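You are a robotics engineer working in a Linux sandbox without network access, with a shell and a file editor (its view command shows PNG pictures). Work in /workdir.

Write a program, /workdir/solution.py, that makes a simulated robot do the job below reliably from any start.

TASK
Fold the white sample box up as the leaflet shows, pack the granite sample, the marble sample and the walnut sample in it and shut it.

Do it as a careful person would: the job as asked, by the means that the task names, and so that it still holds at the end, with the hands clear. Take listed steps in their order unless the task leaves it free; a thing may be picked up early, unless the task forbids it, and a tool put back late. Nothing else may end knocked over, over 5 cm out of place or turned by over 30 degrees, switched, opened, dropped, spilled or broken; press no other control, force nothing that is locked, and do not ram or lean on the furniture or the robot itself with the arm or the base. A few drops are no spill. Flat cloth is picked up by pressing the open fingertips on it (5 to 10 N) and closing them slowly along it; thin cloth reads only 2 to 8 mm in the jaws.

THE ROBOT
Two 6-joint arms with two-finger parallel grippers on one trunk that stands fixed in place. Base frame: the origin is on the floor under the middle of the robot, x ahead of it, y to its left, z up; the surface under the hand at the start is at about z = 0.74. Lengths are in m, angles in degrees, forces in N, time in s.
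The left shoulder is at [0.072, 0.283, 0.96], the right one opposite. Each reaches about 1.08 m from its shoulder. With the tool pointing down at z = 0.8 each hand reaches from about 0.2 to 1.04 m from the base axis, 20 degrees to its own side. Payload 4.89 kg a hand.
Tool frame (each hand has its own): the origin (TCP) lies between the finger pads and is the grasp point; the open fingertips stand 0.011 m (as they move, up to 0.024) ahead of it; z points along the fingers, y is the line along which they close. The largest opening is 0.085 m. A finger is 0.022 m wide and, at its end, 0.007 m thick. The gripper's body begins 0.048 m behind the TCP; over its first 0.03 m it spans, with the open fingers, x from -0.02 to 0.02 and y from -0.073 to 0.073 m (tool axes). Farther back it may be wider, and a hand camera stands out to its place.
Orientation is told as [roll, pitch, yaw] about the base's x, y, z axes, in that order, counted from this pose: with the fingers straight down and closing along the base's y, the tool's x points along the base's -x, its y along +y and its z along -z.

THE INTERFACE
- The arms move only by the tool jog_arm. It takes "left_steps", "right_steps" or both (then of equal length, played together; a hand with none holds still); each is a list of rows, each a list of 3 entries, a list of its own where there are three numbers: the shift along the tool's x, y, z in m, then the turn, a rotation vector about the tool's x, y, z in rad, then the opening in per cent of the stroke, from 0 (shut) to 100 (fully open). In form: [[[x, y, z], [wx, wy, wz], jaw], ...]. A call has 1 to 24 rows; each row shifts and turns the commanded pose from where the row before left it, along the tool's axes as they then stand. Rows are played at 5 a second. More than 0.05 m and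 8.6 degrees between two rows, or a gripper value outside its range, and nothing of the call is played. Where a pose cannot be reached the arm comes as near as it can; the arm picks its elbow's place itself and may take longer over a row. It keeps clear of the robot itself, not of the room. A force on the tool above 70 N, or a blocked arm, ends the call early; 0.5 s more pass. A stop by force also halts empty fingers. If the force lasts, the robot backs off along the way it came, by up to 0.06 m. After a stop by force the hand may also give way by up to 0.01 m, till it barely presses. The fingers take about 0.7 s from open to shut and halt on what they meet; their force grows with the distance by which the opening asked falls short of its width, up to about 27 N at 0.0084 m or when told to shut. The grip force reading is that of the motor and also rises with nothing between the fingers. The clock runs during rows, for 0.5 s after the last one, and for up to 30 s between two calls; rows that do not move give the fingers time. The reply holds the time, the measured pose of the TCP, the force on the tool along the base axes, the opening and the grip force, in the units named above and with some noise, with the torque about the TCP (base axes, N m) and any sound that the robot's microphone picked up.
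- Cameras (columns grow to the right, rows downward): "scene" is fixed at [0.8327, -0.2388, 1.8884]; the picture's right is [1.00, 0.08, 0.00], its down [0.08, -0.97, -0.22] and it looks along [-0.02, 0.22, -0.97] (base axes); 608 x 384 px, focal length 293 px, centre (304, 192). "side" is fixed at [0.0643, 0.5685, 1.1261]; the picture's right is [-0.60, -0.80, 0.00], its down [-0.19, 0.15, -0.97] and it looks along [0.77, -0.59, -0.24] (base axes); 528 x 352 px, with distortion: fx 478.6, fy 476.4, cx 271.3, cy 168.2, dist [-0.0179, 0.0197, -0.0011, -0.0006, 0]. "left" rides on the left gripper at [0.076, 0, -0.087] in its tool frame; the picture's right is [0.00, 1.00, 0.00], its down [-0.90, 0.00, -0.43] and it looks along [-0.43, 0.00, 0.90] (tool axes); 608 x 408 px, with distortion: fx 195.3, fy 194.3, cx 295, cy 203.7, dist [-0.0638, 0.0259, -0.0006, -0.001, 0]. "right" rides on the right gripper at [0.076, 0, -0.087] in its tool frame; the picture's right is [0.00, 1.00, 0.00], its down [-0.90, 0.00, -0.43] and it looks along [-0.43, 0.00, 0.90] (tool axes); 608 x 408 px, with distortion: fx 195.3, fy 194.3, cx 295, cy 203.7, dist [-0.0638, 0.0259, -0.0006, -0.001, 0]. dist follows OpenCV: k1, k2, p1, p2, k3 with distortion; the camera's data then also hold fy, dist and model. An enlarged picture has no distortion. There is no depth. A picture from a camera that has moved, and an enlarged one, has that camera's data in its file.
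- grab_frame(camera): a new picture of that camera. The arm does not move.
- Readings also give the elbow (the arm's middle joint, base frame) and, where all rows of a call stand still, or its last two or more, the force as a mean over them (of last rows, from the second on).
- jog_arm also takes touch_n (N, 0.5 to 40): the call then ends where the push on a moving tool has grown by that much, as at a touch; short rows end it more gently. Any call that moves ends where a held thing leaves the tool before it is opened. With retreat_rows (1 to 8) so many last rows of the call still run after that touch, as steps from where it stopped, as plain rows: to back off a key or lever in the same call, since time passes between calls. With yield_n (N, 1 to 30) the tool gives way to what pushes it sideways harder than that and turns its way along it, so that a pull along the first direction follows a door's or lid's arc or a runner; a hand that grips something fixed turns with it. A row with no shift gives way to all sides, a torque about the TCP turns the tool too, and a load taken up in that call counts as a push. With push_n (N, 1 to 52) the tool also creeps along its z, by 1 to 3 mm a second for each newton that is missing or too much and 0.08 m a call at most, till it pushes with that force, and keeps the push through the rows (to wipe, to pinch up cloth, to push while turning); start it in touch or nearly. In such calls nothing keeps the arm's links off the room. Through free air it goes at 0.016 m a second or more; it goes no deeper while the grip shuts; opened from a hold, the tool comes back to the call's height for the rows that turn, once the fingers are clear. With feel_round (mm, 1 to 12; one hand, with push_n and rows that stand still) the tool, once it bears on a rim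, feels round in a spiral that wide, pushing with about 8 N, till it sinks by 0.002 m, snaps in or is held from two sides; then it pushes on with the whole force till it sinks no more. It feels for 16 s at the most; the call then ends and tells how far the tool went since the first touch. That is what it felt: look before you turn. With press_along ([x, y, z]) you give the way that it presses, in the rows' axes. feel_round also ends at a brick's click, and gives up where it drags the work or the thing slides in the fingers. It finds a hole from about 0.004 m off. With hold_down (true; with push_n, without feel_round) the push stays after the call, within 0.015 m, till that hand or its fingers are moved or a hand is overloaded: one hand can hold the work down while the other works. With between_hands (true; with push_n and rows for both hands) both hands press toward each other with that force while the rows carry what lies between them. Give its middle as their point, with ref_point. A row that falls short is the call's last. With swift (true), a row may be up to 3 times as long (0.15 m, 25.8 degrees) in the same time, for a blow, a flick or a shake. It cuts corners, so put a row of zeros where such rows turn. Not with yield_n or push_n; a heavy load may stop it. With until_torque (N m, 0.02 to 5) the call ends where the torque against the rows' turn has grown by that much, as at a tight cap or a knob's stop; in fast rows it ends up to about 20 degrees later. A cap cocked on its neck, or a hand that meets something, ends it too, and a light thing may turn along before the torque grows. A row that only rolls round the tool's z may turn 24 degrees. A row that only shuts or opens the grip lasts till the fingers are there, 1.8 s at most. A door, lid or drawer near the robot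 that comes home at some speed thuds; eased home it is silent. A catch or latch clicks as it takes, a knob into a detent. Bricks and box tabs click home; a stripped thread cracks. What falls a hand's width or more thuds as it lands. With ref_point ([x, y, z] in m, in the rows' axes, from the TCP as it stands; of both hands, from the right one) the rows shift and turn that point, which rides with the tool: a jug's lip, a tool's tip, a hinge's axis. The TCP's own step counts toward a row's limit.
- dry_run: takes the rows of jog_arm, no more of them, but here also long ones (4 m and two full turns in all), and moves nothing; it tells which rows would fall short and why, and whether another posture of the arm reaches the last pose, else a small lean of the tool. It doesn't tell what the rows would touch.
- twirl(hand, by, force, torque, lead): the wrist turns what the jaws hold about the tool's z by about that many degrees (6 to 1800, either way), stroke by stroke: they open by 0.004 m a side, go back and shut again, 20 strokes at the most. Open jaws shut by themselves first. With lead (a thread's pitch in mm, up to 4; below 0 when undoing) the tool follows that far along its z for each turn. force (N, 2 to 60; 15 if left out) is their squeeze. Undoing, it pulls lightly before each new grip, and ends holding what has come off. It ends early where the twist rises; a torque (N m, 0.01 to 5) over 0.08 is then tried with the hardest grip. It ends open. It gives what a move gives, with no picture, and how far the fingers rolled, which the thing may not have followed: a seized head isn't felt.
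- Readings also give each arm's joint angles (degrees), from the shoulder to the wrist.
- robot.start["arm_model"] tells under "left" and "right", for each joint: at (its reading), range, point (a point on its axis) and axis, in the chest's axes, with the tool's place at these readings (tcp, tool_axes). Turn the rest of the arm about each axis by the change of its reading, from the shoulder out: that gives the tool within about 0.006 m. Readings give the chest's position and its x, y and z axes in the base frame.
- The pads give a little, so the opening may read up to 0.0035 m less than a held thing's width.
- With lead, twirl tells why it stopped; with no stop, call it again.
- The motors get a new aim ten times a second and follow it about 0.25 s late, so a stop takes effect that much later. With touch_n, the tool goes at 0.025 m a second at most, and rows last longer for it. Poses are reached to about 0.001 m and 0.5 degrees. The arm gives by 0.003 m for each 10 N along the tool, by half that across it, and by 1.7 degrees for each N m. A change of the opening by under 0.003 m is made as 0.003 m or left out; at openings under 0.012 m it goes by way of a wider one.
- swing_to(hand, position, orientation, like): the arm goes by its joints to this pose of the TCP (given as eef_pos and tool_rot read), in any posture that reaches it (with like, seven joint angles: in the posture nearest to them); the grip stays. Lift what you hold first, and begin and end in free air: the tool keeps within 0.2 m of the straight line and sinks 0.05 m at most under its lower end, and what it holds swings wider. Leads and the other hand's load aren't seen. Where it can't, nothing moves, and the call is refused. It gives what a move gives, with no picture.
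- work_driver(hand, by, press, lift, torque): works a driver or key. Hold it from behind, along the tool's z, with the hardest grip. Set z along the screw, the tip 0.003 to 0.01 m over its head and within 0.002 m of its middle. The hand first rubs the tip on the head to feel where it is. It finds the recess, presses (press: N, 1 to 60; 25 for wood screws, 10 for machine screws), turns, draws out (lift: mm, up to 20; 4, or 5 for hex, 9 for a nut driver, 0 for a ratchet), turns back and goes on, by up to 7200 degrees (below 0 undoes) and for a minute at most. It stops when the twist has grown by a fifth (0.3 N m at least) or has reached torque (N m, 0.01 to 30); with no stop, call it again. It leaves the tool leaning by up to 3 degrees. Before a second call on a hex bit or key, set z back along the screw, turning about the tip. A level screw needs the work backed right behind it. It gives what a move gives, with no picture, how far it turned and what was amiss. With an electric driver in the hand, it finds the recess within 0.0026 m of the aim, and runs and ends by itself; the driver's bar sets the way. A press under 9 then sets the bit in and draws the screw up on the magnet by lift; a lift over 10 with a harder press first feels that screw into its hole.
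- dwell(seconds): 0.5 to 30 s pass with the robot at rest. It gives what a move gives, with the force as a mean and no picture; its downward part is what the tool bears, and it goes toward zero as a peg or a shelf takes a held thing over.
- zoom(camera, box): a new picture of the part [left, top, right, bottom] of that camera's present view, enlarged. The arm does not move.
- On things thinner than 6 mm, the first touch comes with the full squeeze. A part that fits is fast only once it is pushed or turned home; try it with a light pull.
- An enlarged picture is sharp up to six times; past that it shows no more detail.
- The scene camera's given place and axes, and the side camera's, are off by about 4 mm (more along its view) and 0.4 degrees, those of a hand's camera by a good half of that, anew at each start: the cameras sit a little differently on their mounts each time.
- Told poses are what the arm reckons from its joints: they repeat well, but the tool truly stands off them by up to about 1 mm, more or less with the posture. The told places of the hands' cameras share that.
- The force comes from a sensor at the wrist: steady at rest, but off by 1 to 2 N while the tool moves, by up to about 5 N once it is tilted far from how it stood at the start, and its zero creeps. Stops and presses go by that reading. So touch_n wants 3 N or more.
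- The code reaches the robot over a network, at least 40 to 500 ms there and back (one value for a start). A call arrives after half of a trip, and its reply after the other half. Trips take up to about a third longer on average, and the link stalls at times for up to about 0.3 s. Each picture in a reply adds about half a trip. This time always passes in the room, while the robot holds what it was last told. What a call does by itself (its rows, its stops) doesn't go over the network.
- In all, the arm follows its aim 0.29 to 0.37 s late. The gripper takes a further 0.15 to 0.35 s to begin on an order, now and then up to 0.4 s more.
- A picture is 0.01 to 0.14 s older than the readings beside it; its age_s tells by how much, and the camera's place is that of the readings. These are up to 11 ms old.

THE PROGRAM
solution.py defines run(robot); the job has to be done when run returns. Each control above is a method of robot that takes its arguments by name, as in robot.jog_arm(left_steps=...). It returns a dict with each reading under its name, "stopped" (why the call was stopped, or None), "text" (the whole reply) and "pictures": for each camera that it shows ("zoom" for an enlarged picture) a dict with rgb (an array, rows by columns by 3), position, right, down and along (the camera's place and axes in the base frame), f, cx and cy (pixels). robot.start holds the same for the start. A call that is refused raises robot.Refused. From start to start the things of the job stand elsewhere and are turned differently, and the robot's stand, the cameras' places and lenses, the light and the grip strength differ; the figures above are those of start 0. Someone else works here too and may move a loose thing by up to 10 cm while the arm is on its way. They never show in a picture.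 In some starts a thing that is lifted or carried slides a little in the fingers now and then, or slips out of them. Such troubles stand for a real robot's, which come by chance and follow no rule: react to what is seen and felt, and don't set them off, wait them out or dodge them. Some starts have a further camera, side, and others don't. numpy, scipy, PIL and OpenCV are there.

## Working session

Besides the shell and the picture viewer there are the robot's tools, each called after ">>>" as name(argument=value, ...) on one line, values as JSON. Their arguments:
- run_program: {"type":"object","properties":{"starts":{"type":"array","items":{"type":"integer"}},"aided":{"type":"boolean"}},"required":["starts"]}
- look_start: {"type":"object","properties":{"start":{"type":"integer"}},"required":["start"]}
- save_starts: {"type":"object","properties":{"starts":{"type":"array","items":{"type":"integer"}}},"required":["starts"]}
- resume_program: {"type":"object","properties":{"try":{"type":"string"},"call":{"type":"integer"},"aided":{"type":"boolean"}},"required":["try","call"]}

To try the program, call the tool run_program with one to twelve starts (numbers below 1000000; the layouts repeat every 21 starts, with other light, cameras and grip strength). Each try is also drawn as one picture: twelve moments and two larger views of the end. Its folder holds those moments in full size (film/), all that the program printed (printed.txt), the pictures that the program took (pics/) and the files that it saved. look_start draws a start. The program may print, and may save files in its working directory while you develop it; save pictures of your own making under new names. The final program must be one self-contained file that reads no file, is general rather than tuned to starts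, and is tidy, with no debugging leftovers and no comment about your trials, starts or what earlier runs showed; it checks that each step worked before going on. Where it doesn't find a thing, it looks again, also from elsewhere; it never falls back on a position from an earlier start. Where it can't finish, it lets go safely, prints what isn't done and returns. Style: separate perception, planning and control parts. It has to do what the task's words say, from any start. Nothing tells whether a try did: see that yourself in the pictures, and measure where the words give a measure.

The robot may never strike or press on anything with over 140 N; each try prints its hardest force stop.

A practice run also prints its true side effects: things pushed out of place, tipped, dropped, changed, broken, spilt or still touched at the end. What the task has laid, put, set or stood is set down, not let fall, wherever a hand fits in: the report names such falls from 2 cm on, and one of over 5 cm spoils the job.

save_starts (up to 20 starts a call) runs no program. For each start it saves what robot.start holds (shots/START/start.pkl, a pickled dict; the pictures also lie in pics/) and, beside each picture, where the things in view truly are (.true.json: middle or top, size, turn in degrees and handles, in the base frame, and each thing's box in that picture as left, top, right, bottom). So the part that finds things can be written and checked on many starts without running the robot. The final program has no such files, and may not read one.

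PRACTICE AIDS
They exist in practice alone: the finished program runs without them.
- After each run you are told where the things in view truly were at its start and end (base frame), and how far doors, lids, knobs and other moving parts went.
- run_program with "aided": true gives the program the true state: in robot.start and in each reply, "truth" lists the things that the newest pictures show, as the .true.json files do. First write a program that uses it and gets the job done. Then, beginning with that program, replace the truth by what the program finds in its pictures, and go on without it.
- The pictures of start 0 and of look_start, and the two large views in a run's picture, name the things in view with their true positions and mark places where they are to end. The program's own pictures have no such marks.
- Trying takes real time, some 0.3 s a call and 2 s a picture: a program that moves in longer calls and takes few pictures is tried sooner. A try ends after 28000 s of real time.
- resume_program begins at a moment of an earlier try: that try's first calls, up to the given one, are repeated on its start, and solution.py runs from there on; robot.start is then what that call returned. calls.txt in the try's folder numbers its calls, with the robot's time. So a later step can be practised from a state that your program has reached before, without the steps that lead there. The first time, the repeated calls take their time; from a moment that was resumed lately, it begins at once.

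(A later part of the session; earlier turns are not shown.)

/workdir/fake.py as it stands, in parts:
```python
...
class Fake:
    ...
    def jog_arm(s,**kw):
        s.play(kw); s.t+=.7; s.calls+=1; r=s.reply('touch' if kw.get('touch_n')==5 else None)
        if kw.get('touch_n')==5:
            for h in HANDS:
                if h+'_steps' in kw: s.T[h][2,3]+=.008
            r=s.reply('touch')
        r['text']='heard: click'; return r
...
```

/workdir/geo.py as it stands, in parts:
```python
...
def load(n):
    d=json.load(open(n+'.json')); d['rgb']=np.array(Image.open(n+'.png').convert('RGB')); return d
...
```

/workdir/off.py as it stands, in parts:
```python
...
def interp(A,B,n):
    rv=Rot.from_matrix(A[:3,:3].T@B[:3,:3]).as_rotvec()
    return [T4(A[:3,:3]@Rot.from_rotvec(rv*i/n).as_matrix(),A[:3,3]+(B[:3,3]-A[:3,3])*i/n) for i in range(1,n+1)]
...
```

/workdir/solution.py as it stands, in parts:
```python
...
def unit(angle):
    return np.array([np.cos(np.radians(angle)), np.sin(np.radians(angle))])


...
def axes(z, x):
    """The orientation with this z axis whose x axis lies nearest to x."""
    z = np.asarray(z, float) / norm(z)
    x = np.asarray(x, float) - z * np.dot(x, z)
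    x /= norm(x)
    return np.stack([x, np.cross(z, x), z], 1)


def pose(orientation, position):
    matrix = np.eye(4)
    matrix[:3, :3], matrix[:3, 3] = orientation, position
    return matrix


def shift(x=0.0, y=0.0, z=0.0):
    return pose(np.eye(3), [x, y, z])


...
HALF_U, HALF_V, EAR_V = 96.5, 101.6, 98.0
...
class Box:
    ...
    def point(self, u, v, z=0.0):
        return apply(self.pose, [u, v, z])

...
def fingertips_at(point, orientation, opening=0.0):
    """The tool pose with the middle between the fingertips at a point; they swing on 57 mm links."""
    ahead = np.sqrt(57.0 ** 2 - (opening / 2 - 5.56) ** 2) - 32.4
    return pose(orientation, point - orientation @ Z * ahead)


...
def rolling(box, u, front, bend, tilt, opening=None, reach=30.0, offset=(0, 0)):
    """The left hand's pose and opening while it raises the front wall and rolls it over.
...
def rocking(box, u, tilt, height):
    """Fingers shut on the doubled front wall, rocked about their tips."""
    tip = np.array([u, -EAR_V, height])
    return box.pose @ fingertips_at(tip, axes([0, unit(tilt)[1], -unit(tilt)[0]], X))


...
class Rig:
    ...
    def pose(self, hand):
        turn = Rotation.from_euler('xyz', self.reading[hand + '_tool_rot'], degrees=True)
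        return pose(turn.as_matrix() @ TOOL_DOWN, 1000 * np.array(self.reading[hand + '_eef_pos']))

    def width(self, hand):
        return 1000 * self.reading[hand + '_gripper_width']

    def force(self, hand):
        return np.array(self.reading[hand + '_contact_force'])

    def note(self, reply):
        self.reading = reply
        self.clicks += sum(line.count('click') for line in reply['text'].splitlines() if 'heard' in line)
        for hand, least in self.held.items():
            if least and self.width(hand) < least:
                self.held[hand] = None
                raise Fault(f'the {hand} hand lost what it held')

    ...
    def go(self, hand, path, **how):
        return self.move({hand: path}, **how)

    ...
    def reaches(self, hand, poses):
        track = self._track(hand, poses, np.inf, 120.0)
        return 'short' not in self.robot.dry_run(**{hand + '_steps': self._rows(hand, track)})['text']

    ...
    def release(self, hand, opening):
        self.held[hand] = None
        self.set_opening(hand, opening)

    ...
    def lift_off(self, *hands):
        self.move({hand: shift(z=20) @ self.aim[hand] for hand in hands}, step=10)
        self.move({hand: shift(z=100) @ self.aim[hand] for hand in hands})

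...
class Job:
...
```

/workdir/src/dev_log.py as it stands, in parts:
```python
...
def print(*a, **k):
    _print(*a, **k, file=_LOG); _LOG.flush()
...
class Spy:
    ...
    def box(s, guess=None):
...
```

```bash
cd /workdir; cat runs/035_start2/log.txt | cut -c1-200; grep roll_front runs/035_start7/trace.txt | cut -c1-130; grep roll_front runs/035_start13/trace.txt | cut -c1-130
```

```text
== find the things call 0 t=0.0
blank [ 814.  -198.   188.9]
samples {'granite': array([692., 131., 236.]), 'marble': array([974., 199.,  37.]), 'walnut': array([985.,  42., 220.])}
== raise the side walls call 4 t=3.9
  box 7 t=6.8 [ 814.  -198.   188.9] tilt 0 
  box 22 t=44.4 [ 671. -250.  181.] tilt 0 
  box 46 t=129.3 [ 665.  -251.   180.1] tilt 0 side_r=82 side_l=86 ear_fl=-9 ear_bl=-9
== fold the front ears in call 46 t=129.3
  box 73 t=208.9 [ 666.  -252.   180.5] tilt 0 ear_fr=85 ear_fl=84
== roll the front wall over call 73 t=208.9
  box 125 t=292.1 [ 667.  -252.   180.7] tilt 0 ear_fr=87 ear_fl=86 front=52 rim=37 inner=72
FAULT the tabs did not click home 125 292.1 ['File "solution.py", line 937, in f', 'File "solution.py", line 697, in roll_front_wall']
left [ 595.2 -149.  1005.6] [ 1.2 -1.5 -0.2] 85.2
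right [ 629.8 -295.   986.7] [-0.5  0.3 -0.5] 84.9
[ 667.  -252.   180.7] 0  {'granite': array([692., 131., 236.]), 'marble': array([974., 199.,  37.]), 'walnut': array([985.,  42., 220.])}
76 229.7 ['roll_front_wall:675'] l  p=[ 419.3  679.1 1051.2] F=[-0.2  0.  -0.2] w=85.3/0 r* p=[ 675.7 -295.9  803.7] F=[-0.5  0.2 
77 232.6 ['roll_front_wall:675'] l  p=[ 419.3  679.1 1051.2] F=[-0.1  0.3  0. ] w=85.3/0 r* p=[ 676.4 -296.6  768.8] F=[0.9 0.6 2.
78 233.5 ['roll_front_wall:675'] l* p=[ 420.   679.9 1050. ] F=[-0.2  0.3  0. ] w=85.3/0 r  p=[ 676.3 -296.6  768.8] F=[0.6 0.3 1.
79 234.8 ['roll_front_wall:675'] l  p=[ 419.5  680.  1050.4] F=[-0.5  0.3  0.2] w=85.3/0 r* p=[ 676.3 -296.7  768.3] F=[-4.7  1.5 
80 239.7 ['roll_front_wall:676'] l* p=[581.  -27.8 768.6] F=[-0.8 -1.9 -0.9] w=0.0/16 r  p=[ 676.5 -296.8  768.3] F=[-4.2  1.7 21.
81 242.5 ['roll_front_wall:677'] l* p=[581.6 -45.7 737.9] F=[-0.5 -1.3 -1.3] w=0.0/16 r  p=[ 676.6 -296.8  768.3] F=[-3.8  1.8 21.
82 246.0 ['roll_front_wall:678'] l* p=[626.5 -99.2 826.9] F=[-2.3  0.1 -1.3] w=0.0/16 r  p=[ 676.8 -297.1  768.4] F=[-2.   0.7 20.
83 247.9 ['roll_front_wall:679'] l* p=[ 625.6 -119.9  816.5] F=[ 0.2  0.2 -1.7] w=44.4/0 r  p=[ 676.9 -297.1  768.4] F=[-2.2  0.6 
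84 251.0 ['roll_front_wall:681'] l* p=[ 625.7 -154.3  802. ] F=[-1.   0.8  4.3] w=46.0/1 r  p=[ 676.9 -297.2  768.4] F=[-1.5  0.3 
85 253.9 ['roll_front_wall:682'] l* p=[ 625.6 -158.   778.8] F=[-0.4 -0.4  1.5] w=27.6/3 r  p=[ 676.9 -297.2  768.8] F=[-0.2 -0.1 
86 255.1 ['roll_front_wall:682'] l  p=[ 625.6 -157.9  779. ] F=[ 1.6 -2.1  0.2] w=27.2/3 r* p=[ 677.1 -297.2  768.4] F=[-5.4  1.8 
87 256.6 ['roll_front_wall:682'] l* p=[ 625.8 -158.1  778. ] F=[-0.1 -1.8  1.2] w=27.2/3 r  p=[ 677.1 -297.3  768.7] F=[-0.7 -0.1 
88 257.8 ['roll_front_wall:682'] l  p=[ 625.8 -158.   778.2] F=[ 0.8 -1.8  1.2] w=27.2/3 r* p=[ 677.  -297.1  768.4] F=[-3.8  0.6 
89 259.4 ['roll_front_wall:682'] l* p=[ 625.8 -157.9  777.5] F=[ 0.8 -2.7  1.8] w=26.8/2 r  p=[ 677.  -297.1  768.7] F=[-0.8  0.4 
90 260.5 ['roll_front_wall:682'] l  p=[ 625.8 -157.8  777.7] F=[ 0.5 -3.7  2.3] w=26.4/2 r* p=[ 677.1 -297.2  768.4] F=[-5.6  2.  
91 261.5 ['roll_front_wall:682'] l* p=[ 626.1 -156.9  776.9] F=[-0.1 -2.7  4.9] w=26.4/2 r  p=[ 677.2 -297.2  768.4] F=[-5.2  1.6 
92 263.4 ['roll_front_wall:688'] l* p=[ 626.  -152.   777.2] F=[  3.6 -14.4  -0.8] w=20.8/22 r  p=[ 677.7 -295.7  768.3] F=[-4.9  
93 264.5 ['roll_front_wall:688'] l* p=[ 626.4 -153.9  778.6] F=[  4.5 -12.8  -0.5] w=20.4/22 r  p=[ 677.7 -295.5  768.3] F=[-4.9  
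94 265.8 ['roll_front_wall:688'] l* p=[ 626.5 -157.8  780.4] F=[ 0.9 -5.2  2.9] w=20.8/21 r  p=[ 677.7 -295.5  768.3] F=[-4.5  6. 
95 266.9 ['roll_front_wall:688'] l* p=[ 626.3 -159.4  781.6] F=[-1.3  0.3 12.1] w=24.0/22 r  p=[ 677.7 -295.4  768.3] F=[-4.   5.2
96 268.3 ['roll_front_wall:688'] l* p=[ 626.4 -153.1  781.9] F=[-2.5  1.9 10.7] w=13.2/21 r  p=[ 677.8 -295.5  768.3] F=[-3.4  5.1
97 269.6 ['roll_front_wall:688'] l* p=[ 626.7 -149.3  780.9] F=[ 1.6 -4.3 11.1] w=14.0/22 r  p=[ 677.9 -295.6  768.3] F=[-3.8  4.8
98 270.7 ['roll_front_wall:688'] l* p=[ 626.4 -150.7  780.8] F=[-1.8  0.9 10.5] w=12.8/22 r  p=[ 677.9 -295.6  768.3] F=[-2.8  5.6
99 272.1 ['roll_front_wall:688'] l* p=[ 626.6 -154.8  779.9] F=[-2.6  4.7 12.2] w=13.6/22 r  p=[ 677.9 -295.7  768.4] F=[-3.   4.6
100 273.2 ['roll_front_wall:688'] l* p=[ 626.7 -156.1  778.7] F=[-2.6 11.5 17.2] w=17.6/22 r  p=[ 678.  -295.8  768.4] F=[-2.5  3.
101 274.5 ['roll_front_wall:688'] l* p=[ 626.8 -152.4  778.2] F=[-0.5  3.1 11.9] w=9.2/22 r  p=[ 678.2 -296.2  768.4] F=[-2.7  2. 
102 275.8 ['roll_front_wall:688'] l* p=[ 626.5 -150.1  778. ] F=[  5.3 -10.9  -8.8] w=14.0/22 r  p=[ 678.1 -295.9  768.3] F=[-4.8 
103 277.0 ['roll_front_wall:688'] l* p=[ 626.2 -150.8  778.7] F=[ 4.5 -5.1 -9.2] w=11.2/22 r  p=[ 678.1 -295.8  768.3] F=[-4.6  4.
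104 278.3 ['roll_front_wall:688'] l* p=[ 625.8 -153.6  779.8] F=[ 0.9  3.  -4.6] w=10.0/22 r  p=[ 678.  -296.1  768.7] F=[-4.3  3.
105 279.6 ['roll_front_wall:688'] l* p=[ 626.3 -155.8  778.5] F=[ 0.3  6.9 -0.1] w=14.0/22 r  p=[ 678.3 -297.1  768.7] F=[-1.5  0.
106 281.0 ['roll_front_wall:688'] l* p=[ 626.3 -153.7  779.2] F=[ 1.1 -1.3 -1.4] w=9.6/21 r  p=[ 678.3 -297.2  768.7] F=[-1.4  0.1
107 282.5 ['roll_front_wall:691'] l* p=[ 625.5 -153.2  779.8] F=[ 0.2  0.1 -0.4] w=22.4/0 r  p=[ 678.3 -297.2  768.7] F=[-1.1  1. 
108 283.6 ['roll_front_wall:692'] l* p=[ 625.6 -153.8  834.1] F=[-0.1  0.1 -0.5] w=22.4/0 r  p=[ 678.3 -297.2  768.7] F=[-1.1  0.6
109 284.8 ['roll_front_wall:693'] l* p=[ 625.8 -153.5  894.1] F=[-0.1  0.2 -0.4] w=22.4/0 r  p=[ 678.3 -297.2  768.7] F=[-0.9  0.7
110 285.9 ['roll_front_wall:694'] l  p=[ 626.2 -153.7  893.6] F=[-0.2  0.4 -0.5] w=22.4/0 r* p=[ 677.  -296.6  779.4] F=[-0.6  0. 
111 287.2 ['roll_front_wall:694'] l  p=[ 626.2 -153.7  893.7] F=[-0.4  0.3  0. ] w=22.4/0 r* p=[ 676.5 -296.6  880.1] F=[-0.2 -0.3
90 264.7 ['roll_front_wall:675'] l  p=[ 418.7  681.1 1050.9] F=[-0.2 -0.1 -0.1] w=84.8/0 r* p=[ 674.2 -297.3  804.8] F=[-0.4  0.7 
91 267.6 ['roll_front_wall:675'] l  p=[ 418.9  680.9 1050.9] F=[-0.3 -0.1 -0.2] w=84.8/0 r* p=[ 675.5 -297.3  769.3] F=[-0.9 -0.5 
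92 268.6 ['roll_front_wall:675'] l* p=[ 419.9  680.2 1049.8] F=[ 0.  -0.1  0.4] w=84.8/0 r  p=[ 675.4 -297.2  769.3] F=[-1.  -0.5 
93 270.0 ['roll_front_wall:675'] l  p=[ 419.8  679.9 1050. ] F=[-0.3  0.3  0.3] w=84.8/0 r* p=[ 675.2 -297.4  768.6] F=[-6.2  1.  
94 274.9 ['roll_front_wall:676'] l* p=[578.2 -29.7 770.2] F=[0.4 1.5 0. ] w=0.0/34 r  p=[ 675.4 -297.5  768.6] F=[-5.5  1.1 20.6] 
95 277.7 ['roll_front_wall:677'] l* p=[579.3 -47.2 739.1] F=[ 0.3  2.5 -0.7] w=0.0/34 r  p=[ 675.5 -297.5  768.6] F=[-5.2  1.3 20.
96 281.3 ['roll_front_wall:678'] l* p=[ 624.3 -100.3  828. ] F=[-0.1  3.3 -0.1] w=0.0/35 r  p=[ 675.7 -297.6  768.7] F=[-4.4  0.9 
97 283.2 ['roll_front_wall:679'] l* p=[ 624.2 -121.5  817.2] F=[0.2 2.8 0.8] w=44.8/0 r  p=[ 675.9 -297.6  768.9] F=[-4.2  0.7 19.
98 286.2 ['roll_front_wall:681'] l* p=[ 624.4 -155.8  802.4] F=[-0.7  3.1  4.7] w=45.1/0 r  p=[ 676.  -297.7  768.9] F=[-3.4  0.6 
99 289.1 ['roll_front_wall:682'] l* p=[ 624.8 -159.   780.5] F=[-0.2  0.1  1.5] w=26.4/4 r  p=[ 676.  -297.9  769.3] F=[-1.2 -0.7 
100 290.3 ['roll_front_wall:682'] l  p=[ 624.8 -158.9  780.7] F=[ 1.5 -0.7  0.5] w=26.9/4 r* p=[ 676.  -297.8  768.8] F=[-4.   0.9
101 291.3 ['roll_front_wall:682'] l* p=[ 624.6 -158.5  777.8] F=[ 0.3 -2.2  5.2] w=25.9/2 r  p=[ 676.  -297.8  768.8] F=[-3.8  0.3
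102 292.4 ['roll_front_wall:688'] l* p=[ 624.4 -154.2  777.1] F=[  5.1 -11.8   0.3] w=20.3/45 r  p=[ 675.9 -296.4  768.5] F=[-7.4 
103 293.6 ['roll_front_wall:688'] l* p=[ 624.6 -155.6  778.5] F=[ 5.3 -8.9  0. ] w=20.0/45 r  p=[ 676.  -296.1  768.5] F=[-6.8  5.
104 295.0 ['roll_front_wall:688'] l* p=[ 624.5 -159.3  780.5] F=[ 2.1 -3.   3.2] w=19.2/45 r  p=[ 676.  -296.   768.5] F=[-6.1  4.
105 296.1 ['roll_front_wall:688'] l* p=[ 624.9 -160.4  781.5] F=[-0.5  7.1 10.1] w=21.6/45 r  p=[ 676.1 -296.2  768.5] F=[-3.9  3.
106 297.4 ['roll_front_wall:688'] l* p=[ 625.  -154.6  782.3] F=[ 0.8  2.8 10.9] w=9.1/45 r  p=[ 676.3 -297.4  768.5] F=[-3.3  1.2
107 298.8 ['roll_front_wall:688'] l* p=[ 625.  -152.3  782.1] F=[ 4.3 -7.8 11.8] w=13.1/45 r  p=[ 676.3 -297.4  768.5] F=[-3.6  2.
108 299.9 ['roll_front_wall:688'] l* p=[ 624.9 -153.2  781.7] F=[ 1.9 -2.  10.8] w=11.2/45 r  p=[ 676.4 -297.3  768.5] F=[-3.7  1.
109 301.3 ['roll_front_wall:688'] l* p=[ 625.2 -155.8  781.1] F=[-1.2  8.7 14. ] w=9.9/45 r  p=[ 676.4 -297.4  768.5] F=[-2.8  2.1
110 302.5 ['roll_front_wall:688'] l* p=[ 625.4 -157.6  780.2] F=[-4.1 15.7 19.2] w=13.6/44 r  p=[ 676.6 -297.9  768.5] F=[-2.4  0.
111 303.9 ['roll_front_wall:688'] l* p=[ 625.3 -155.4  779.8] F=[ 1.8  1.9 14.3] w=9.1/44 r  p=[ 676.9 -298.   768.6] F=[-3.3  0.1
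112 306.4 ['roll_front_wall:691'] l* p=[ 625.3 -155.7  779.5] F=[0.1 0.1 0. ] w=22.1/0 r  p=[ 677.  -298.1  768.6] F=[-3.7  0.7 23
113 307.6 ['roll_front_wall:692'] l* p=[ 623.8 -155.8  833.7] F=[-0.1  0.5  0.1] w=22.1/0 r  p=[ 677.  -298.1  768.6] F=[-3.4  0.4
114 308.8 ['roll_front_wall:693'] l* p=[ 624.  -156.2  894.2] F=[-0.4  0.3 -0.1] w=22.1/0 r  p=[ 677.  -298.1  768.6] F=[-3.3  0.4
115 309.9 ['roll_front_wall:694'] l  p=[ 624.6 -156.3  893.6] F=[-0.1  0.3 -0.3] w=22.1/0 r* p=[ 675.6 -297.2  779.8] F=[-0.8  0.5
116 311.3 ['roll_front_wall:694'] l  p=[ 624.5 -156.3  893.6] F=[0.1 0.  0.2] w=22.1/0 r* p=[ 675.4 -297.2  879.8] F=[-0.5 -0.1 -0
```

```bash
cd /workdir; grep -h "NOTE" runs/035_start7/log.txt runs/035_start13/log.txt runs/032_start*/log.txt | cut -c1-150; cat runs/035_start2/printed.txt | cut -c1-600 | head -40; ls runs
```

```text
   NOTE 105 279.6 heard: click, click
   NOTE 110 302.5 heard: click, click
   NOTE 111 308.0 heard: click, click
   NOTE 219 626.6 right hand out of reach, approached as far as the arm can: row 10 (row 10: the arm would meet the robot's body; short by 0.013 m and
002_start10
003_start10
004_start10
005_start10
006_start10
007_start10
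008_start9
009_start9
010_start9
011_start9
012_start9
013_start9
014_start9
015_start9
016_start9
017_start9
018_start9
019_start9
020_start9
021_start9
022_start9
023_start9
024_start9
025_start9
026_start9
027_start9
028_start18
028_start7
029_start7
030_start7
031_start7
032_start10
032_start13
032_start2
032_start7
033_start2
034_start7
035_start13
035_start2
035_start7
```

```bash
cd /workdir; python3 - <<'E'
import json,glob
d=json.load(open(glob.glob('shots/2/pics/*scene*.true.json')[0]))
d=d if isinstance(d,list) else d.get('things',d)
for t in d:
    print({k:v for k,v in t.items() if k not in('box',)})
E
sed -n 80,100p runs/035_start2/calls.txt | cut -c1-200
```

```text
{'name': 'white sample box', 'centre': [0.814, -0.198, 0.741], 'size': [0.193, 0.203, 0.003], 'yaw': -171.0, 'tilt': 0, 'foot_top_z': [0.74, 0.743]}
{'name': 'granite sample', 'centre': [0.692, 0.131, 0.75], 'size': [0.045, 0.09, 0.02], 'yaw': 146.0, 'tilt': 0, 'foot_top_z': [0.74, 0.76]}
{'name': 'white sample box inside', 'top': [0.815, -0.2, 0.743], 'size': [0.166, 0.166], 'yaw': -171.0}
{'name': 'marble sample', 'centre': [0.974, 0.199, 0.75], 'size': [0.045, 0.09, 0.02], 'yaw': -53.0, 'tilt': 0, 'foot_top_z': [0.74, 0.76]}
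{'name': 'walnut sample', 'centre': [0.985, 0.042, 0.75], 'size': [0.045, 0.09, 0.02], 'yaw': 130.0, 'tilt': 0, 'foot_top_z': [0.74, 0.76]}
{'name': 'white sample box right side', 'centre': [0.698, -0.216, 0.741], 'moves': 'turns', 'axis': [-0.15, 0.99, 0.0], 'pivot': [0.719, -0.213, 0.741], 'now': 0.0, 'shut_open': [90.0, 0.0]}
{'name': 'white sample box right back ear', 'centre': [0.717, -0.338, 0.741], 'handles': [[0.724, -0.355, 0.741]], 'moves': 'turns', 'axis': [-0.99, -0.15, 0.0], 'pivot': [0.712, -0.314, 0.741], 'now': 0.0, 'shut_open': [90.0, 0.0]}
{'name': 'white sample box right front ear', 'centre': [0.678, -0.093, 0.741], 'handles': [[0.679, -0.071, 0.741]], 'moves': 'turns', 'axis': [0.99, 0.15, 0.0], 'pivot': [0.682, -0.12, 0.741], 'now': 0.0, 'shut_open': [90.0, 0.0]}
{'name': 'white sample box right lid wing', 'centre': [0.745, -0.456, 0.741], 'handles': [[0.736, -0.467, 0.741]], 'moves': 'turns', 'axis': [-0.15, 0.99, 0.0], 'pivot': [0.761, -0.451, 0.741], 'now': 0.0, 'shut_open': [90.0, 0.0]}
{'name': 'white sample box back wall', 'centre': [0.834, -0.32, 0.741], 'moves': 'turns', 'axis': [-0.99, -0.15, 0.0], 'pivot': [0.83, -0.299, 0.741], 'now': -0.0, 'shut_open': [90.0, 0.0]}
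{'name': 'white sample box front wall', 'centre': [0.795, -0.076, 0.741], 'moves': 'turns', 'axis': [0.99, 0.15, 0.0], 'pivot': [0.799, -0.098, 0.741], 'now': -0.0, 'shut_open': [90.0, 0.0]}
{'name': 'white sample box inner wall', 'centre': [0.788, -0.028, 0.741], 'handles': [[0.786, -0.015, 0.741]], 'moves': 'turns', 'axis': [0.99, 0.15, 0.0], 'pivot': [0.791, -0.049, 0.741], 'now': 0.0, 'shut_open': [90.0, 0.0]}
{'name': 'white sample box wall top', 'centre': [0.792, -0.052, 0.741], 'moves': 'turns', 'axis': [0.99, 0.15, 0.0], 'pivot': [0.792, -0.055, 0.741], 'now': 0.0, 'shut_open': [90.0, 0.0]}
80 232.9 s jog_arm
81 234.8 s jog_arm
82 237.6 s jog_arm
83 240.7 s jog_arm
84 241.8 s jog_arm
85 242.6 s jog_arm
86 244.0 s jog_arm
87 245.1 s jog_arm
88 245.9 s jog_arm
89 247.0 s jog_arm
90 248.2 s jog_arm
91 249.3 s jog_arm
92 250.6 s jog_arm
93 251.9 s jog_arm
94 252.9 s jog_arm
95 254.2 s jog_arm
96 255.3 s jog_arm
97 256.6 s jog_arm
98 257.9 s jog_arm
99 258.9 s jog_arm
100 260.2 s jog_arm
```

```bash
cd /workdir; cat src/dev_e.py; cat > src/dev_e.py <<'E'
def run(robot):
    spy = Spy(robot); job = Job(spy); rig = job.rig
    def st(tag):
        spy.grab_frame(camera='scene'); T = spy.T
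        print(tag, [T[k]['now'] for k in ('front', 'rim', 'inner', 'ear_fr', 'ear_fl', 'side_r', 'side_l')], 'w=%.1f' % rig.width('left'), rig.force('left'), rig.force('right'), rig.clicks)
    st('start'); box = spy.box(); print(box.place); u = 40
    rig.opening['left'] = rig.opening['right'] = 0
    for tilt, h in ((0, 12), (-6, 12), (-12, 12), (-20, 12), (0, 12)):
        rig.go('left', [(rocking(box, u, tilt, h), 0)] * 2); st(f'tilt {tilt}')
    rig.go('left', [(rocking(box, u, 0, 12), 13)] * 3); st('loose')
    rig.go('left', [(rocking(box, u, 0, 12), 0)] * 3); st('tight')
    rig.lift_off('right')
    for lean, h in ((20, 0), (10, 0)):
        o = box.pose[:3, :3] @ axes([unit(lean)[1], 0, -unit(lean)[0]], -Y)
        c = fingertips_at(box.point(-60, -EAR_V, 48), o)
        ok = rig.reaches('right', [shift(z=60) @ c, c]); print(lean, ok)
        if ok: break
    rig.go('right', [shift(y=-60, z=70) @ c, shift(z=25) @ c])
    rig.go('right', shift(z=-15) @ c, step=4, touch=5); st('touch'); print(rig.pose('right')[:3, 3] - c[:3, 3])
    for i in range(8):
        rig.go('right', shift(z=-2.5) @ rig.aim['right']); st('press')
        if rig.clicks or rig.force('right')[2] > 45: break
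    rig.lift_off('right'); st('off')
    rig.release('left', 22); st('released')
E
cat src/[1-5]_*.py src/dev_log.py src/dev_e.py > solution.py
```

```text
def run(robot):
    rig = Rig(robot); rig.move(PARK)
    for hand, flip, lean in (('left', 1, -20), ('left', -1, 20), ('left', 1, -35), ('left', -1, 35), ('right', 1, -20), ('right', -1, 20), ('right', 1, -35), ('right', -1, 35)):
        for x in (730, 705):
            b = Box([x, -180, 90], dict(back=35, lid=-2))
            grip = lambda a, gap=16: pinching(b.folded(flap=a), 'flap', 0, gap, lean, flip)
            P = [shift(z=40) @ grip(0, 80), grip(0, 60)] + [grip(a) for a in (0, 30, 60, 90, 120, 150)] + [grip(90), grip(90, 90)]
            tr = rig._track(hand, P, np.inf, 120.)
            print(hand, flip, lean, x, robot.dry_run(**{hand + '_steps': rig._rows(hand, tr)})['text'][:150])
```

>>> resume_program(try="035_start2", call=92, aided=true)

```text
start 2: the program ran to its end; ended at 281 s after 43 calls; force stops 0; side effects: sample box front is still touched; sample box inner is still touched; picture: runs/036_start2/film.png
truly, at the start (base frame, m): white sample box middle [0.814, -0.198, 0.741], turned -171.0 degrees; granite sample middle [0.692, 0.131, 0.75], turned 146.0 degrees; white sample box inside top [0.815, -0.2, 0.743], turned -171.0 degrees; marble sample middle [0.974, 0.199, 0.75], turned -53.0 degrees; walnut sample middle [0.985, 0.042, 0.75], turned 130.0 degrees; white sample box right side middle [0.698, -0.216, 0.741], turned to 0.0 degrees (shut 90.0, open 0.0); white sample box right back ear middle [0.717, -0.338, 0.741], turned to 0.0 degrees (shut 90.0, open 0.0); white sample box right front ear middle [0.678, -0.093, 0.741], turned to 0.0 degrees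 (shut 90.0, open 0.0); white sample box right lid wing middle [0.745, -0.456, 0.741], turned to 0.0 degrees (shut 90.0, open 0.0); white sample box back wall middle [0.834, -0.32, 0.741], turned to -0.0 degrees (shut 90.0, open 0.0); white sample box front wall middle [0.795, -0.076, 0.741], turned to -0.0 degrees (shut 90.0, open 0.0); white sample box inner wall middle [0.788, -0.028, 0.741], turned to 0.0 degrees (shut 90.0, open 0.0); white sample box wall top middle [0.792, -0.052, 0.741], turned to 0.0 degrees (shut 90.0, open 0.0)
truly, at the end (base frame, m): white sample box middle [0.669, -0.248, 0.741], turned -180.0 degrees; granite sample middle [0.692, 0.131, 0.75], turned 146.0 degrees; white sample box inside top [0.669, -0.25, 0.743], turned -180.0 degrees; marble sample middle [0.974, 0.199, 0.75], turned -53.0 degrees; walnut sample middle [0.985, 0.042, 0.75], turned 130.0 degrees; white sample box right front ear middle [0.598, -0.15, 0.764], turned to 89.4 degrees (shut 90.0, open 0.0); white sample box inner wall middle [0.668, -0.159, 0.769], turned to 104.2 degrees (shut 90.0, open 0.0); white sample box wall top middle [0.668, -0.148, 0.787], turned to 53.6 degrees (shut 90.0, open 0.0); white sample box front wall middle [0.668, -0.146, 0.763], turned to 88.3 degrees (shut 90.0, open 0.0); white sample box right side middle [0.571, -0.248, 0.763], turned to 87.6 degrees (shut 90.0, open 0.0); white sample box left front ear middle [0.739, -0.15, 0.764], turned to 89.4 degrees (shut 90.0, open 0.0); white sample box left side middle [0.766, -0.248, 0.763], turned to 87.6 degrees (shut 90.0, open 0.0); white sample box back wall middle [0.669, -0.371, 0.742], turned to -0.0 degrees (shut 90.0, open 0.0); white sample box right back ear middle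 [0.571, -0.371, 0.763], turned to -1.0 degrees (shut 90.0, open 0.0); white sample box left back ear middle [0.77, -0.37, 0.763], turned to -9.0 degrees (shut 90.0, open 0.0); white sample box lid middle [0.669, -0.489, 0.741], turned to -0.0 degrees (shut 90.0, open 0.0)
truly, parts that move: white sample box right side turns from 90 (shut) to 0 (open) degrees: 0 at the start, -0.3 to 138.8 on the way, 87.6 at the end; white sample box right back ear turns from 90 (shut) to 0 (open) degrees: 0 at the start, -9.3 to 0 on the way, -1 at the end; white sample box right front ear turns from 90 (shut) to 0 (open) degrees: 0 at the start, -9.3 to 145.6 on the way, 89.4 at the end; white sample box right lid wing turns from 90 (shut) to 0 (open) degrees: 0 at the start, 0 to 0 on the way, 0 at the end; white sample box back wall turns from 90 (shut) to 0 (open) degrees: -0 at the start, -1.1 to -0 on the way, -0 at the end; white sample box front wall turns from 90 (shut) to 0 (open) degrees: -0 at the start, -0 to 91.8 on the way, 88.3 at the end; white sample box inner wall turns from 90 (shut) to 0 (open) degrees: 0 at the start, 0 to 119.8 on the way, 104.2 at the end; white sample box wall top turns from 90 (shut) to 0 (open) degrees: 0 at the start, 0 to 65.9 on the way, 53.6 at the end
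```

```bash
cd /workdir; cat runs/$(ls runs | tail -1)/log.txt | cut -c1-200
```

```text
start [90.6, 60.6, 118.8, 90.0, 90.0, 88.0, 88.0] w=9.3 [ 1.6 -0.5  2.5] [-4.4 -1.5 23.4] 0
[ 667.  -253.   180.3]
tilt 0 [90.6, 60.7, 118.7, 90.0, 90.0, 88.0, 88.0] w=9.3 [-1.4  1.1  8.1] [-3.5 -1.1 22.6] 0
tilt -6 [90.6, 60.9, 118.6, 90.0, 90.0, 88.0, 88.0] w=11.1 [-2.6  7.2  8.8] [-3.2 -0.6 22.1] 0
tilt -12 [90.6, 60.9, 118.5, 90.0, 90.0, 88.0, 88.0] w=14.4 [-1.7  9.8  7. ] [-3.4 -1.1 22.4] 0
tilt -20 [90.6, 61.0, 118.4, 90.0, 90.0, 88.0, 88.0] w=18.3 [-3.2 11.8  8.2] [-3.  -5.6 22.2] 0
tilt 0 [90.5, 60.6, 118.8, 90.0, 90.0, 87.9, 88.0] w=9.3 [ 1.2 -5.9  3.4] [-4.2 -5.8 23. ] 0
loose [89.8, 58.5, 114.1, 89.6, 89.6, 87.8, 87.9] w=14.1 [ 1.8 -4.1 -0.4] [-4.1 -5.2 23.5] 0
tight [90.6, 59.5, 119.8, 90.0, 90.0, 87.8, 87.9] w=9.3 [-1.6 -0.2  0.1] [-3.7 -5.1 23. ] 0
20 True
touch [90.6, 60.1, 119.3, 90.0, 90.0, 87.8, 87.9] w=9.3 [-0.7 -1.2  0.3] [ 0.2 -1.1  2. ] 0
[-0.8  1.5  1.7]
press [90.6, 60.2, 119.2, 90.0, 90.0, 87.8, 87.9] w=9.3 [-0.2 -1.6 -0.4] [-0.9 -0.7  5.6] 0
press [90.6, 60.7, 118.8, 90.0, 90.0, 87.9, 87.9] w=9.3 [ 1.5 -1.6  0.1] [-2.2 -0.7 11. ] 0
press [90.5, 60.9, 118.6, 90.0, 90.0, 87.9, 87.9] w=9.3 [ 2.7 -1.4 -0.1] [-3.6 -1.2 15.6] 0
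press [90.5, 61.1, 118.4, 89.9, 89.9, 87.9, 87.9] w=9.3 [ 3.5 -1.4  0.1] [-5.1 -1.4 20.1] 0
press [90.5, 61.7, 117.8, 89.9, 89.9, 87.9, 87.9] w=9.3 [ 4.1 -1.6 -0.2] [-6.1 -1.9 24.5] 0
press [90.4, 62.9, 116.8, 89.8, 89.8, 87.9, 87.9] w=9.3 [ 4.6 -1.7  0.1] [-7.2 -2.2 29.3] 0
press [90.4, 63.7, 116.0, 89.8, 89.8, 87.9, 87.9] w=9.3 [ 4.4 -1.6  0.2] [-7.2 -2.  29.3] 0
press [90.3, 64.4, 115.4, 89.8, 89.8, 87.9, 87.9] w=9.3 [ 5.1 -1.8  0.2] [-6.9 -2.  28.9] 0
off [90.3, 64.3, 115.4, 89.8, 89.8, 87.9, 87.9] w=9.3 [ 0.8 -0.8 -0.2] [-0.5 -0.8 -0.9] 0
released [88.3, 53.6, 104.2, 89.4, 89.4, 87.6, 87.6] w=22.8 [ 0.3 -1.8  1.3] [-0.2 -0.8 -0.5] 0
```

```bash
cd /workdir; cut -c1-200 runs/036_start2/trace.txt | tail -14; cat > src/dev_e.py <<'E'
def run(robot):
    spy = Spy(robot); job = Job(spy); rig = job.rig
    def st(tag):
        spy.grab_frame(camera='scene'); T = spy.T
        print(tag, [T[k]['now'] for k in ('front', 'rim', 'inner', 'ear_fr')], 'w=%.1f/%.0f' % (rig.width('left'), rig.reading['left_grip_force']), rig.force('left'), np.array(rig.reading['left_ft_torque']) * 1000, rig.clicks)
    st('start'); box = spy.box(); print(box.place); u = 40
    rig.opening['right'] = 0; rig.aim['right'] = shift(z=-8) @ rig.aim['right']; rig.aim['right'] = rig.pose('right')
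    for bend in (45, 70, 90):
        rig.go('left', [rolling(box, u, 90, b, np.interp(b, [45, 90], [45, 28]), 45) for b in np.linspace(bend - 20, bend, 4)] + [rolling(box, u, 90, bend, np.interp(bend, [45, 90], [45, 28]), 45)] * 2); st(f'bend {bend}')
    for bend in range(98, 156, 8):
        rig.go('left', [rolling(box, u, 90, bend, np.interp(bend, [90, 135], [28, 12]), reach=np.interp(bend, [110, 150], [30, 36]))] * 3); st(f'bend {bend}')
    for height in (14, 10, 18):
        for tilt, lift in ((12, 1), (6, 1), (-4, 0), (-8, -1), (-12, -2), (0, -2)):
            rig.go('left', [(rocking(box, u, tilt, height + lift), 0)] * 2); st(f'rock {height} {tilt}')
        if rig.clicks: break
E
cat src/[1-5]_*.py src/dev_log.py src/dev_e.py > solution.py
```

```text
19 266.2 [] l  p=[ 626.3 -157.2  775.6] F=[ 0.1 -1.4  0.1] w=9.3/20 r* p=[ 734.5 -152.8  825.2] F=[ 0.1 -1.4  0.3] w=0.0/16 
20 267.9 [] l  p=[ 626.2 -157.4  775.7] F=[-0.7 -1.2  0.3] w=9.3/20 r* p=[ 733.9 -153.1  812.6] F=[ 0.2 -1.1  2. ] w=0.0/16 row 6 (right hand): the force on the tool changed b
21 268.8 [] l* p=[ 626.4 -155.8  775.8] F=[-0.3 -2.6  0. ] w=9.3/20 r  p=[ 734.  -152.9  812.7] F=[0.3 0.1 1.6] w=0.0/16 
23 269.7 [] l  p=[ 626.6 -155.6  775.9] F=[-0.2 -1.6 -0.4] w=9.3/20 r* p=[ 734.3 -153.   812.1] F=[-0.9 -0.7  5.6] w=0.0/16 
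25 270.8 [] l  p=[ 626.7 -155.7  776.2] F=[ 1.5 -1.6  0.1] w=9.3/20 r* p=[ 734.5 -153.   811.8] F=[-2.2 -0.7 11. ] w=0.0/16 
27 271.8 [] l  p=[ 626.8 -155.6  776.2] F=[ 2.7 -1.4 -0.1] w=9.3/20 r* p=[ 734.6 -153.   811.6] F=[-3.6 -1.2 15.6] w=0.0/16 
29 272.7 [] l  p=[ 626.8 -155.6  776. ] F=[ 3.5 -1.4  0.1] w=9.3/20 r* p=[ 734.7 -152.7  811.3] F=[-5.1 -1.4 20.1] w=0.0/16 
31 273.7 [] l  p=[ 626.8 -155.6  775.7] F=[ 4.1 -1.6 -0.2] w=9.3/20 r* p=[ 734.7 -152.7  811.2] F=[-6.1 -1.9 24.5] w=0.0/16 
33 274.7 [] l  p=[ 626.9 -155.5  775.7] F=[ 4.6 -1.7  0.1] w=9.3/20 r* p=[ 734.8 -152.7  811. ] F=[-7.2 -2.2 29.3] w=0.0/16 
35 275.7 [] l  p=[ 626.9 -155.5  775.7] F=[ 4.4 -1.6  0.2] w=9.3/20 r* p=[ 734.8 -152.7  810.9] F=[-7.2 -2.  29.3] w=0.0/16 
37 276.7 [] l  p=[ 626.9 -155.5  775.6] F=[ 5.1 -1.8  0.2] w=9.3/20 r* p=[ 734.8 -152.7  810.9] F=[-6.9 -2.  28.9] w=0.0/16 
39 277.9 [] l  p=[ 626.5 -155.8  776.7] F=[ 0.9 -1.2 -0.1] w=9.3/19 r* p=[ 734.6 -152.9  817.2] F=[-0.2 -0.4 -0.1] w=0.0/16 
40 279.1 [] l  p=[ 626.6 -155.7  776.5] F=[ 0.8 -0.8 -0.2] w=9.3/20 r* p=[ 735.  -152.7  917.5] F=[-0.5 -0.8 -0.9] w=0.0/16 
42 280.7 [] l* p=[ 626.7 -155.9  777.3] F=[ 0.3 -1.8  1.3] w=22.8/1 r  p=[ 734.9 -152.7  917.3] F=[-0.2 -0.8 -0.5] w=0.0/16 
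```

>>> resume_program(try="035_start13", call=97, aided=true)

```text
start 13: the program ran to its end; ended at 323 s after 48 calls; force stops 0; side effects: sample box is still touched; sample box front is still touched; sample box inner is still touched; picture: runs/037_start13/film.png
truly, at the start (base frame, m): white sample box middle [0.813, -0.255, 0.741], turned 158.0 degrees; granite sample middle [0.915, 0.069, 0.75], turned 6.0 degrees; white sample box inside top [0.812, -0.257, 0.743], turned 158.0 degrees; marble sample middle [1.035, -0.047, 0.75], turned -176.0 degrees; walnut sample middle [0.821, 0.056, 0.75], turned -169.0 degrees; white sample box right back ear middle [0.658, -0.324, 0.741], turned to 0.0 degrees (shut 90.0, open 0.0); white sample box right lid wing middle [0.62, -0.441, 0.741], turned to 0.0 degrees (shut 90.0, open 0.0); white sample box back wall middle [0.767, -0.369, 0.741], turned to -0.0 degrees (shut 90.0, open 0.0); white sample box lid middle [0.722, -0.479, 0.741], turned to 0.0 degrees (shut 90.0, open 0.0); white sample box right side middle [0.703, -0.211, 0.741], turned to 0.0 degrees (shut 90.0, open 0.0); white sample box right front ear middle [0.751, -0.095, 0.741], turned to 0.0 degrees (shut 90.0, open 0.0); white sample box lid flap middle [0.68, -0.584, 0.741], turned to 0.0 degrees (shut 90.0, open 0.0); white sample box left lid wing middle [0.822, -0.522, 0.741], turned to 0.0 degrees (shut 90.0, open 0.0); white sample box left back ear middle [0.876, -0.413, 0.741], turned to 0.0 degrees (shut 90.0, open 0.0); white sample box left side middle [0.922, -0.299, 0.741], turned to 0.0 degrees (shut 90.0, open 0.0); white sample box inner wall middle [0.878, -0.095, 0.741], turned to 0.0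 degrees (shut 90.0, open 0.0)
truly, at the end (base frame, m): white sample box middle [0.668, -0.255, 0.742], turned -179.0 degrees; granite sample middle [0.915, 0.069, 0.75], turned 6.0 degrees; white sample box inside top [0.668, -0.257, 0.743], turned -179.0 degrees; marble sample middle [1.035, -0.047, 0.75], turned -176.0 degrees; walnut sample middle [0.821, 0.056, 0.75], turned -169.0 degrees; white sample box right front ear middle [0.597, -0.158, 0.763], turned to 89.5 degrees (shut 90.0, open 0.0); white sample box wall top middle [0.667, -0.157, 0.785], turned to 85.4 degrees (shut 90.0, open 0.0); white sample box inner wall middle [0.667, -0.16, 0.764], turned to 95.3 degrees (shut 90.0, open 0.0); white sample box front wall middle [0.667, -0.154, 0.763], turned to 89.5 degrees (shut 90.0, open 0.0); white sample box back wall middle [0.67, -0.379, 0.742], turned to -0.0 degrees (shut 90.0, open 0.0); white sample box left side middle [0.765, -0.254, 0.763], turned to 88.9 degrees (shut 90.0, open 0.0); white sample box left front ear middle [0.737, -0.156, 0.764], turned to 89.5 degrees (shut 90.0, open 0.0); white sample box right side middle [0.571, -0.257, 0.763], turned to 88.9 degrees (shut 90.0, open 0.0); white sample box left back ear middle [0.771, -0.376, 0.763], turned to -11.2 degrees (shut 90.0, open 0.0); white sample box right back ear middle [0.572, -0.379, 0.763], turned to -0.9 degrees (shut 90.0, open 0.0); white sample box lid middle [0.671, -0.497, 0.742], turned to -0.0 degrees (shut 90.0, open 0.0)
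truly, parts that move: white sample box right back ear turns from 90 (shut) to 0 (open) degrees: 0 at the start, -14.7 to 0 on the way, -0.9 at the end; white sample box right lid wing turns from 90 (shut) to 0 (open) degrees: 0 at the start, 0 to 0 on the way, 0 at the end; white sample box back wall turns from 90 (shut) to 0 (open) degrees: -0 at the start, -1.9 to 0.2 on the way, -0 at the end; white sample box lid turns from 90 (shut) to 0 (open) degrees: 0 at the start, -1 to 0 on the way, -0 at the end; white sample box right side turns from 90 (shut) to 0 (open) degrees: 0 at the start, 0 to 141.4 on the way, 88.9 at the end; white sample box right front ear turns from 90 (shut) to 0 (open) degrees: 0 at the start, -14.7 to 145.7 on the way, 89.5 at the end; white sample box lid flap turns from 90 (shut) to 0 (open) degrees: 0 at the start, 0 to 0 on the way, 0 at the end; white sample box left lid wing turns from 90 (shut) to 0 (open) degrees: 0 at the start, 0 to 0.4 on the way, 0.4 at the end
```

```bash
cd /workdir; cat runs/$(ls runs | tail -1)/log.txt | cut -c1-200
```

```text
start [88.9, 6.4, 5.5, 89.4] w=44.8/0 [0.2 2.8 0.8] [-120.   30.  -30.] 0
[ 666.  -253.   180.7]
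bend 45 [90.9, 24.8, 12.6, 93.4] w=45.1/1 [-1.4  5.1  4.2] [-220.    0. -110.] 0
bend 70 [91.2, 46.1, 12.5, 97.5] w=45.6/1 [-1.3  3.9  3.8] [-160.   40. -100.] 0
bend 90 [91.2, 65.5, 12.3, 99.6] w=45.1/1 [-1.   3.   4.5] [-170.   30.  -60.] 0
bend 98 [91.1, 69.3, 14.1, 99.8] w=40.8/2 [-1.4  2.9  7. ] [-220.   60.  -40.] 0
bend 106 [91.0, 70.5, 18.8, 99.6] w=40.8/1 [-1.5  2.7  7.5] [-250.  110.  -80.] 0
bend 114 [91.0, 72.3, 24.0, 99.5] w=38.4/2 [-1.1  2.  10.1] [-240.   70.  -50.] 0
bend 122 [90.9, 81.0, 30.9, 97.1] w=36.0/2 [-0.5  1.5  6.8] [-150.   90.  -50.] 0
bend 130 [90.7, 91.7, 26.6, 93.7] w=36.0/1 [0.4 0.9 4.3] [-130.   20.   10.] 0
bend 138 [90.4, 97.5, 29.7, 92.5] w=33.3/1 [-0.1  0.2  5.2] [-140.   50.    0.] 0
bend 146 [90.5, 98.2, 36.8, 91.5] w=30.4/1 [-0.3 -1.2  6.7] [-200.   50.  -20.] 0
bend 154 [90.6, 98.3, 47.0, 90.4] w=26.4/3 [-1.  -0.1  7.6] [-80.  40. -40.] 0
rock 14 12 [88.5, 95.7, 62.8, 89.5] w=20.0/45 [-0.3 -1.8  2.2] [-390. -110. -230.] 0
rock 14 6 [88.5, 94.9, 64.0, 89.5] w=19.5/45 [0.2 0.7 3.3] [-470.   90.  -80.] 0
rock 14 -4 [90.7, 86.8, 72.7, 92.4] w=19.5/45 [0.1 3.2 8.1] [-1290.    70.   -40.] 0
rock 14 -8 [90.7, 85.3, 74.8, 92.4] w=20.3/45 [ 0.5  3.4 11.1] [-1780.   120.   -60.] 0
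rock 14 -12 [90.8, 84.2, 76.4, 92.4] w=21.6/45 [-1.3  5.8 14.7] [-1770.   120.   -90.] 0
rock 14 0 [89.9, 71.6, 108.6, 89.6] w=9.1/45 [ 1.8 -3.2 12.8] [ -30. -300.   30.] 0
rock 10 12 [89.6, 70.4, 108.1, 89.5] w=12.8/45 [ 3.7 -9.7 14.8] [1190.  300.   40.] 0
rock 10 6 [89.4, 79.1, 100.3, 89.5] w=10.4/45 [ 1.8 -4.  13.5] [ 970. -100.   40.] 0
   NOTE 41 318.3 heard: click, click
rock 10 -4 [90.6, 83.1, 97.5, 90.0] w=9.9/45 [ 0.1  5.  16.8] [-820.  210. -100.] 2
rock 10 -8 [90.6, 84.3, 96.4, 90.0] w=11.5/44 [-3.5  4.6 16.3] [-1150.  -620.   100.] 2
rock 10 -12 [90.6, 85.5, 95.2, 90.0] w=13.1/45 [-2.5  8.1 21.6] [-1120.   130.   -30.] 2
rock 10 0 [89.5, 85.4, 95.3, 89.5] w=9.6/45 [ 0.6 -4.1 14.5] [ -20. -380.   30.] 2
```

```bash
cd /workdir; cat > src/dev_e.py <<'E'
def run(robot):
    spy = Spy(robot); job = Job(spy); rig = job.rig
    def st(tag):
        spy.grab_frame(camera='scene'); T = spy.T
        print(tag, [T[k]['now'] for k in ('front', 'rim', 'inner', 'ear_fr')], 'w=%.1f/%.0f' % (rig.width('left'), rig.reading['left_grip_force']), rig.force('left'), rig.force('right'), rig.clicks)
    st('start'); box = spy.box(); print(box.place); u = 40
    rig.opening['left'] = rig.opening['right'] = 0
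    rig.go('left', [(rocking(box, u, 0, 12), 0)] * 2)
    rig.lift_off('right')
    lean = 15
    o = box.pose[:3, :3] @ axes([unit(lean)[1], 0, -unit(lean)[0]], -Y)
    c = fingertips_at(box.point(-60, -EAR_V, 48), o)
    rig.go('right', [shift(y=-60, z=70) @ c, shift(z=25) @ c])
    rig.go('right', shift(z=-15) @ c, step=4, touch=5); st('touch')
    rig.note(spy.jog_arm(right_steps=[[[0, 0, 0], [0, 0, 0], 0]] * 6, push_n=42, hold_down=True)); st('push'); print(rig.reading['text'][-300:])
    for k in range(2):
        for tilt, h in ((6, 12), (-6, 12), (-12, 11), (0, 11)):
            rig.go('left', [(rocking(box, u, tilt, h), 0)] * 2); st(f'tilt {tilt}')
        if rig.clicks: break
        rig.go('left', [(rocking(box, u, 0, 12), 13)] * 3); st('loose')
        rig.go('left', [(rocking(box, u, 0, 12), 0)] * 3); st('tight')
    rig.aim['right'] = rig.pose('right')
    rig.lift_off('right'); st('off')
    rig.release('left', 22); st('released')
E
cat src/[1-5]_*.py src/dev_log.py src/dev_e.py > solution.py
```

```text
(no output)
```

>>> resume_program(try="035_start2", call=92, aided=true)

```text
start 2: the program crashed; ended at 256 s after 5 calls; force stops 0; side effects: sample box front is still touched; sample box inner is still touched; picture: runs/038_start2/film.png
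truly, at the start (base frame, m): white sample box middle [0.814, -0.198, 0.741], turned -171.0 degrees; granite sample middle [0.692, 0.131, 0.75], turned 146.0 degrees; white sample box inside top [0.815, -0.2, 0.743], turned -171.0 degrees; marble sample middle [0.974, 0.199, 0.75], turned -53.0 degrees; walnut sample middle [0.985, 0.042, 0.75], turned 130.0 degrees; white sample box right side middle [0.698, -0.216, 0.741], turned to 0.0 degrees (shut 90.0, open 0.0); white sample box right back ear middle [0.717, -0.338, 0.741], turned to 0.0 degrees (shut 90.0, open 0.0); white sample box right front ear middle [0.678, -0.093, 0.741], turned to 0.0 degrees (shut 90.0, open 0.0); white sample box right lid wing middle [0.745, -0.456, 0.741], turned to 0.0 degrees (shut 90.0, open 0.0); white sample box back wall middle [0.834, -0.32, 0.741], turned to -0.0 degrees (shut 90.0, open 0.0); white sample box front wall middle [0.795, -0.076, 0.741], turned to -0.0 degrees (shut 90.0, open 0.0); white sample box inner wall middle [0.788, -0.028, 0.741], turned to 0.0 degrees (shut 90.0, open 0.0); white sample box wall top middle [0.792, -0.052, 0.741], turned to 0.0 degrees (shut 90.0, open 0.0)
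truly, at the end (base frame, m): white sample box middle [0.668, -0.253, 0.742], turned -180.0 degrees; granite sample middle [0.692, 0.131, 0.75], turned 146.0 degrees; white sample box inside top [0.668, -0.255, 0.743], turned -180.0 degrees; marble sample middle [0.974, 0.199, 0.75], turned -53.0 degrees; walnut sample middle [0.985, 0.042, 0.75], turned 130.0 degrees; white sample box right front ear middle [0.597, -0.156, 0.764], turned to 90.0 degrees (shut 90.0, open 0.0); white sample box wall top middle [0.667, -0.155, 0.786], turned to 60.9 degrees (shut 90.0, open 0.0); white sample box inner wall middle [0.667, -0.158, 0.767], turned to 118.6 degrees (shut 90.0, open 0.0); white sample box front wall middle [0.667, -0.152, 0.763], turned to 90.5 degrees (shut 90.0, open 0.0); white sample box right side middle [0.571, -0.254, 0.763], turned to 87.9 degrees (shut 90.0, open 0.0); white sample box left side middle [0.765, -0.253, 0.763], turned to 88.0 degrees (shut 90.0, open 0.0); white sample box left back ear middle [0.77, -0.375, 0.763], turned to -9.0 degrees (shut 90.0, open 0.0); white sample box back wall middle [0.669, -0.377, 0.742], turned to -0.0 degrees (shut 90.0, open 0.0); white sample box right back ear middle [0.571, -0.377, 0.763], turned to -1.0 degrees (shut 90.0, open 0.0); white sample box lid middle [0.669, -0.495, 0.741], turned to 0.0 degrees (shut 90.0, open 0.0); white sample box left lid wing middle [0.778, -0.497, 0.742], turned to 0.4 degrees (shut 90.0, open 0.0)
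truly, parts that move: white sample box right side turns from 90 (shut) to 0 (open) degrees: 0 at the start, 0 to 88 on the way, 87.9 at the end; white sample box right back ear turns from 90 (shut) to 0 (open) degrees: 0 at the start, -1 to 0 on the way, -1 at the end; white sample box right front ear turns from 90 (shut) to 0 (open) degrees: 0 at the start, 0 to 90 on the way, 90 at the end; white sample box right lid wing turns from 90 (shut) to 0 (open) degrees: 0 at the start, 0 to 0 on the way, 0 at the end; white sample box back wall turns from 90 (shut) to 0 (open) degrees: -0 at the start, -0 to -0 on the way, -0 at the end; white sample box front wall turns from 90 (shut) to 0 (open) degrees: -0 at the start, -0 to 90.6 on the way, 90.5 at the end; white sample box inner wall turns from 90 (shut) to 0 (open) degrees: 0 at the start, 0 to 118.8 on the way, 118.6 at the end; white sample box wall top turns from 90 (shut) to 0 (open) degrees: 0 at the start, 0 to 60.9 on the way, 60.9 at the end
Traceback (most recent call last):
  File "solution.py", line 953, in run
    rig.go('right', [shift(y=-60, z=70) @ c, shift(z=25) @ c])
    ~~~~~~^^^^^^^^^^^^^^^^^^^^^^^^^^^^^^^^^^^^^^^^^^^^^^^^^^^^
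  File "solution.py", line 476, in go
    return self.move({hand: path}, **how)
           ~~~~~~~~~^^^^^^^^^^^^^^^^^^^^^
  File "solution.py", line 461, in move
    raise Fault('a pose was out of reach')
<run_path>.Fault: a pose was out of reach
```

```bash
cd /workdir; cat runs/$(ls runs | tail -1)/log.txt | cut -c1-200
```

```text
start [90.6, 60.6, 118.8, 90.0] w=9.3/20 [ 1.6 -0.5  2.5] [-4.4 -1.5 23.4] 0
[ 667.  -253.   180.3]
   NOTE 5 256.3 right hand out of reach, approached as far as the arm can: row 7 (row 7: the arm would meet the other arm; short by 0.015 m and 0.0 degrees)
```

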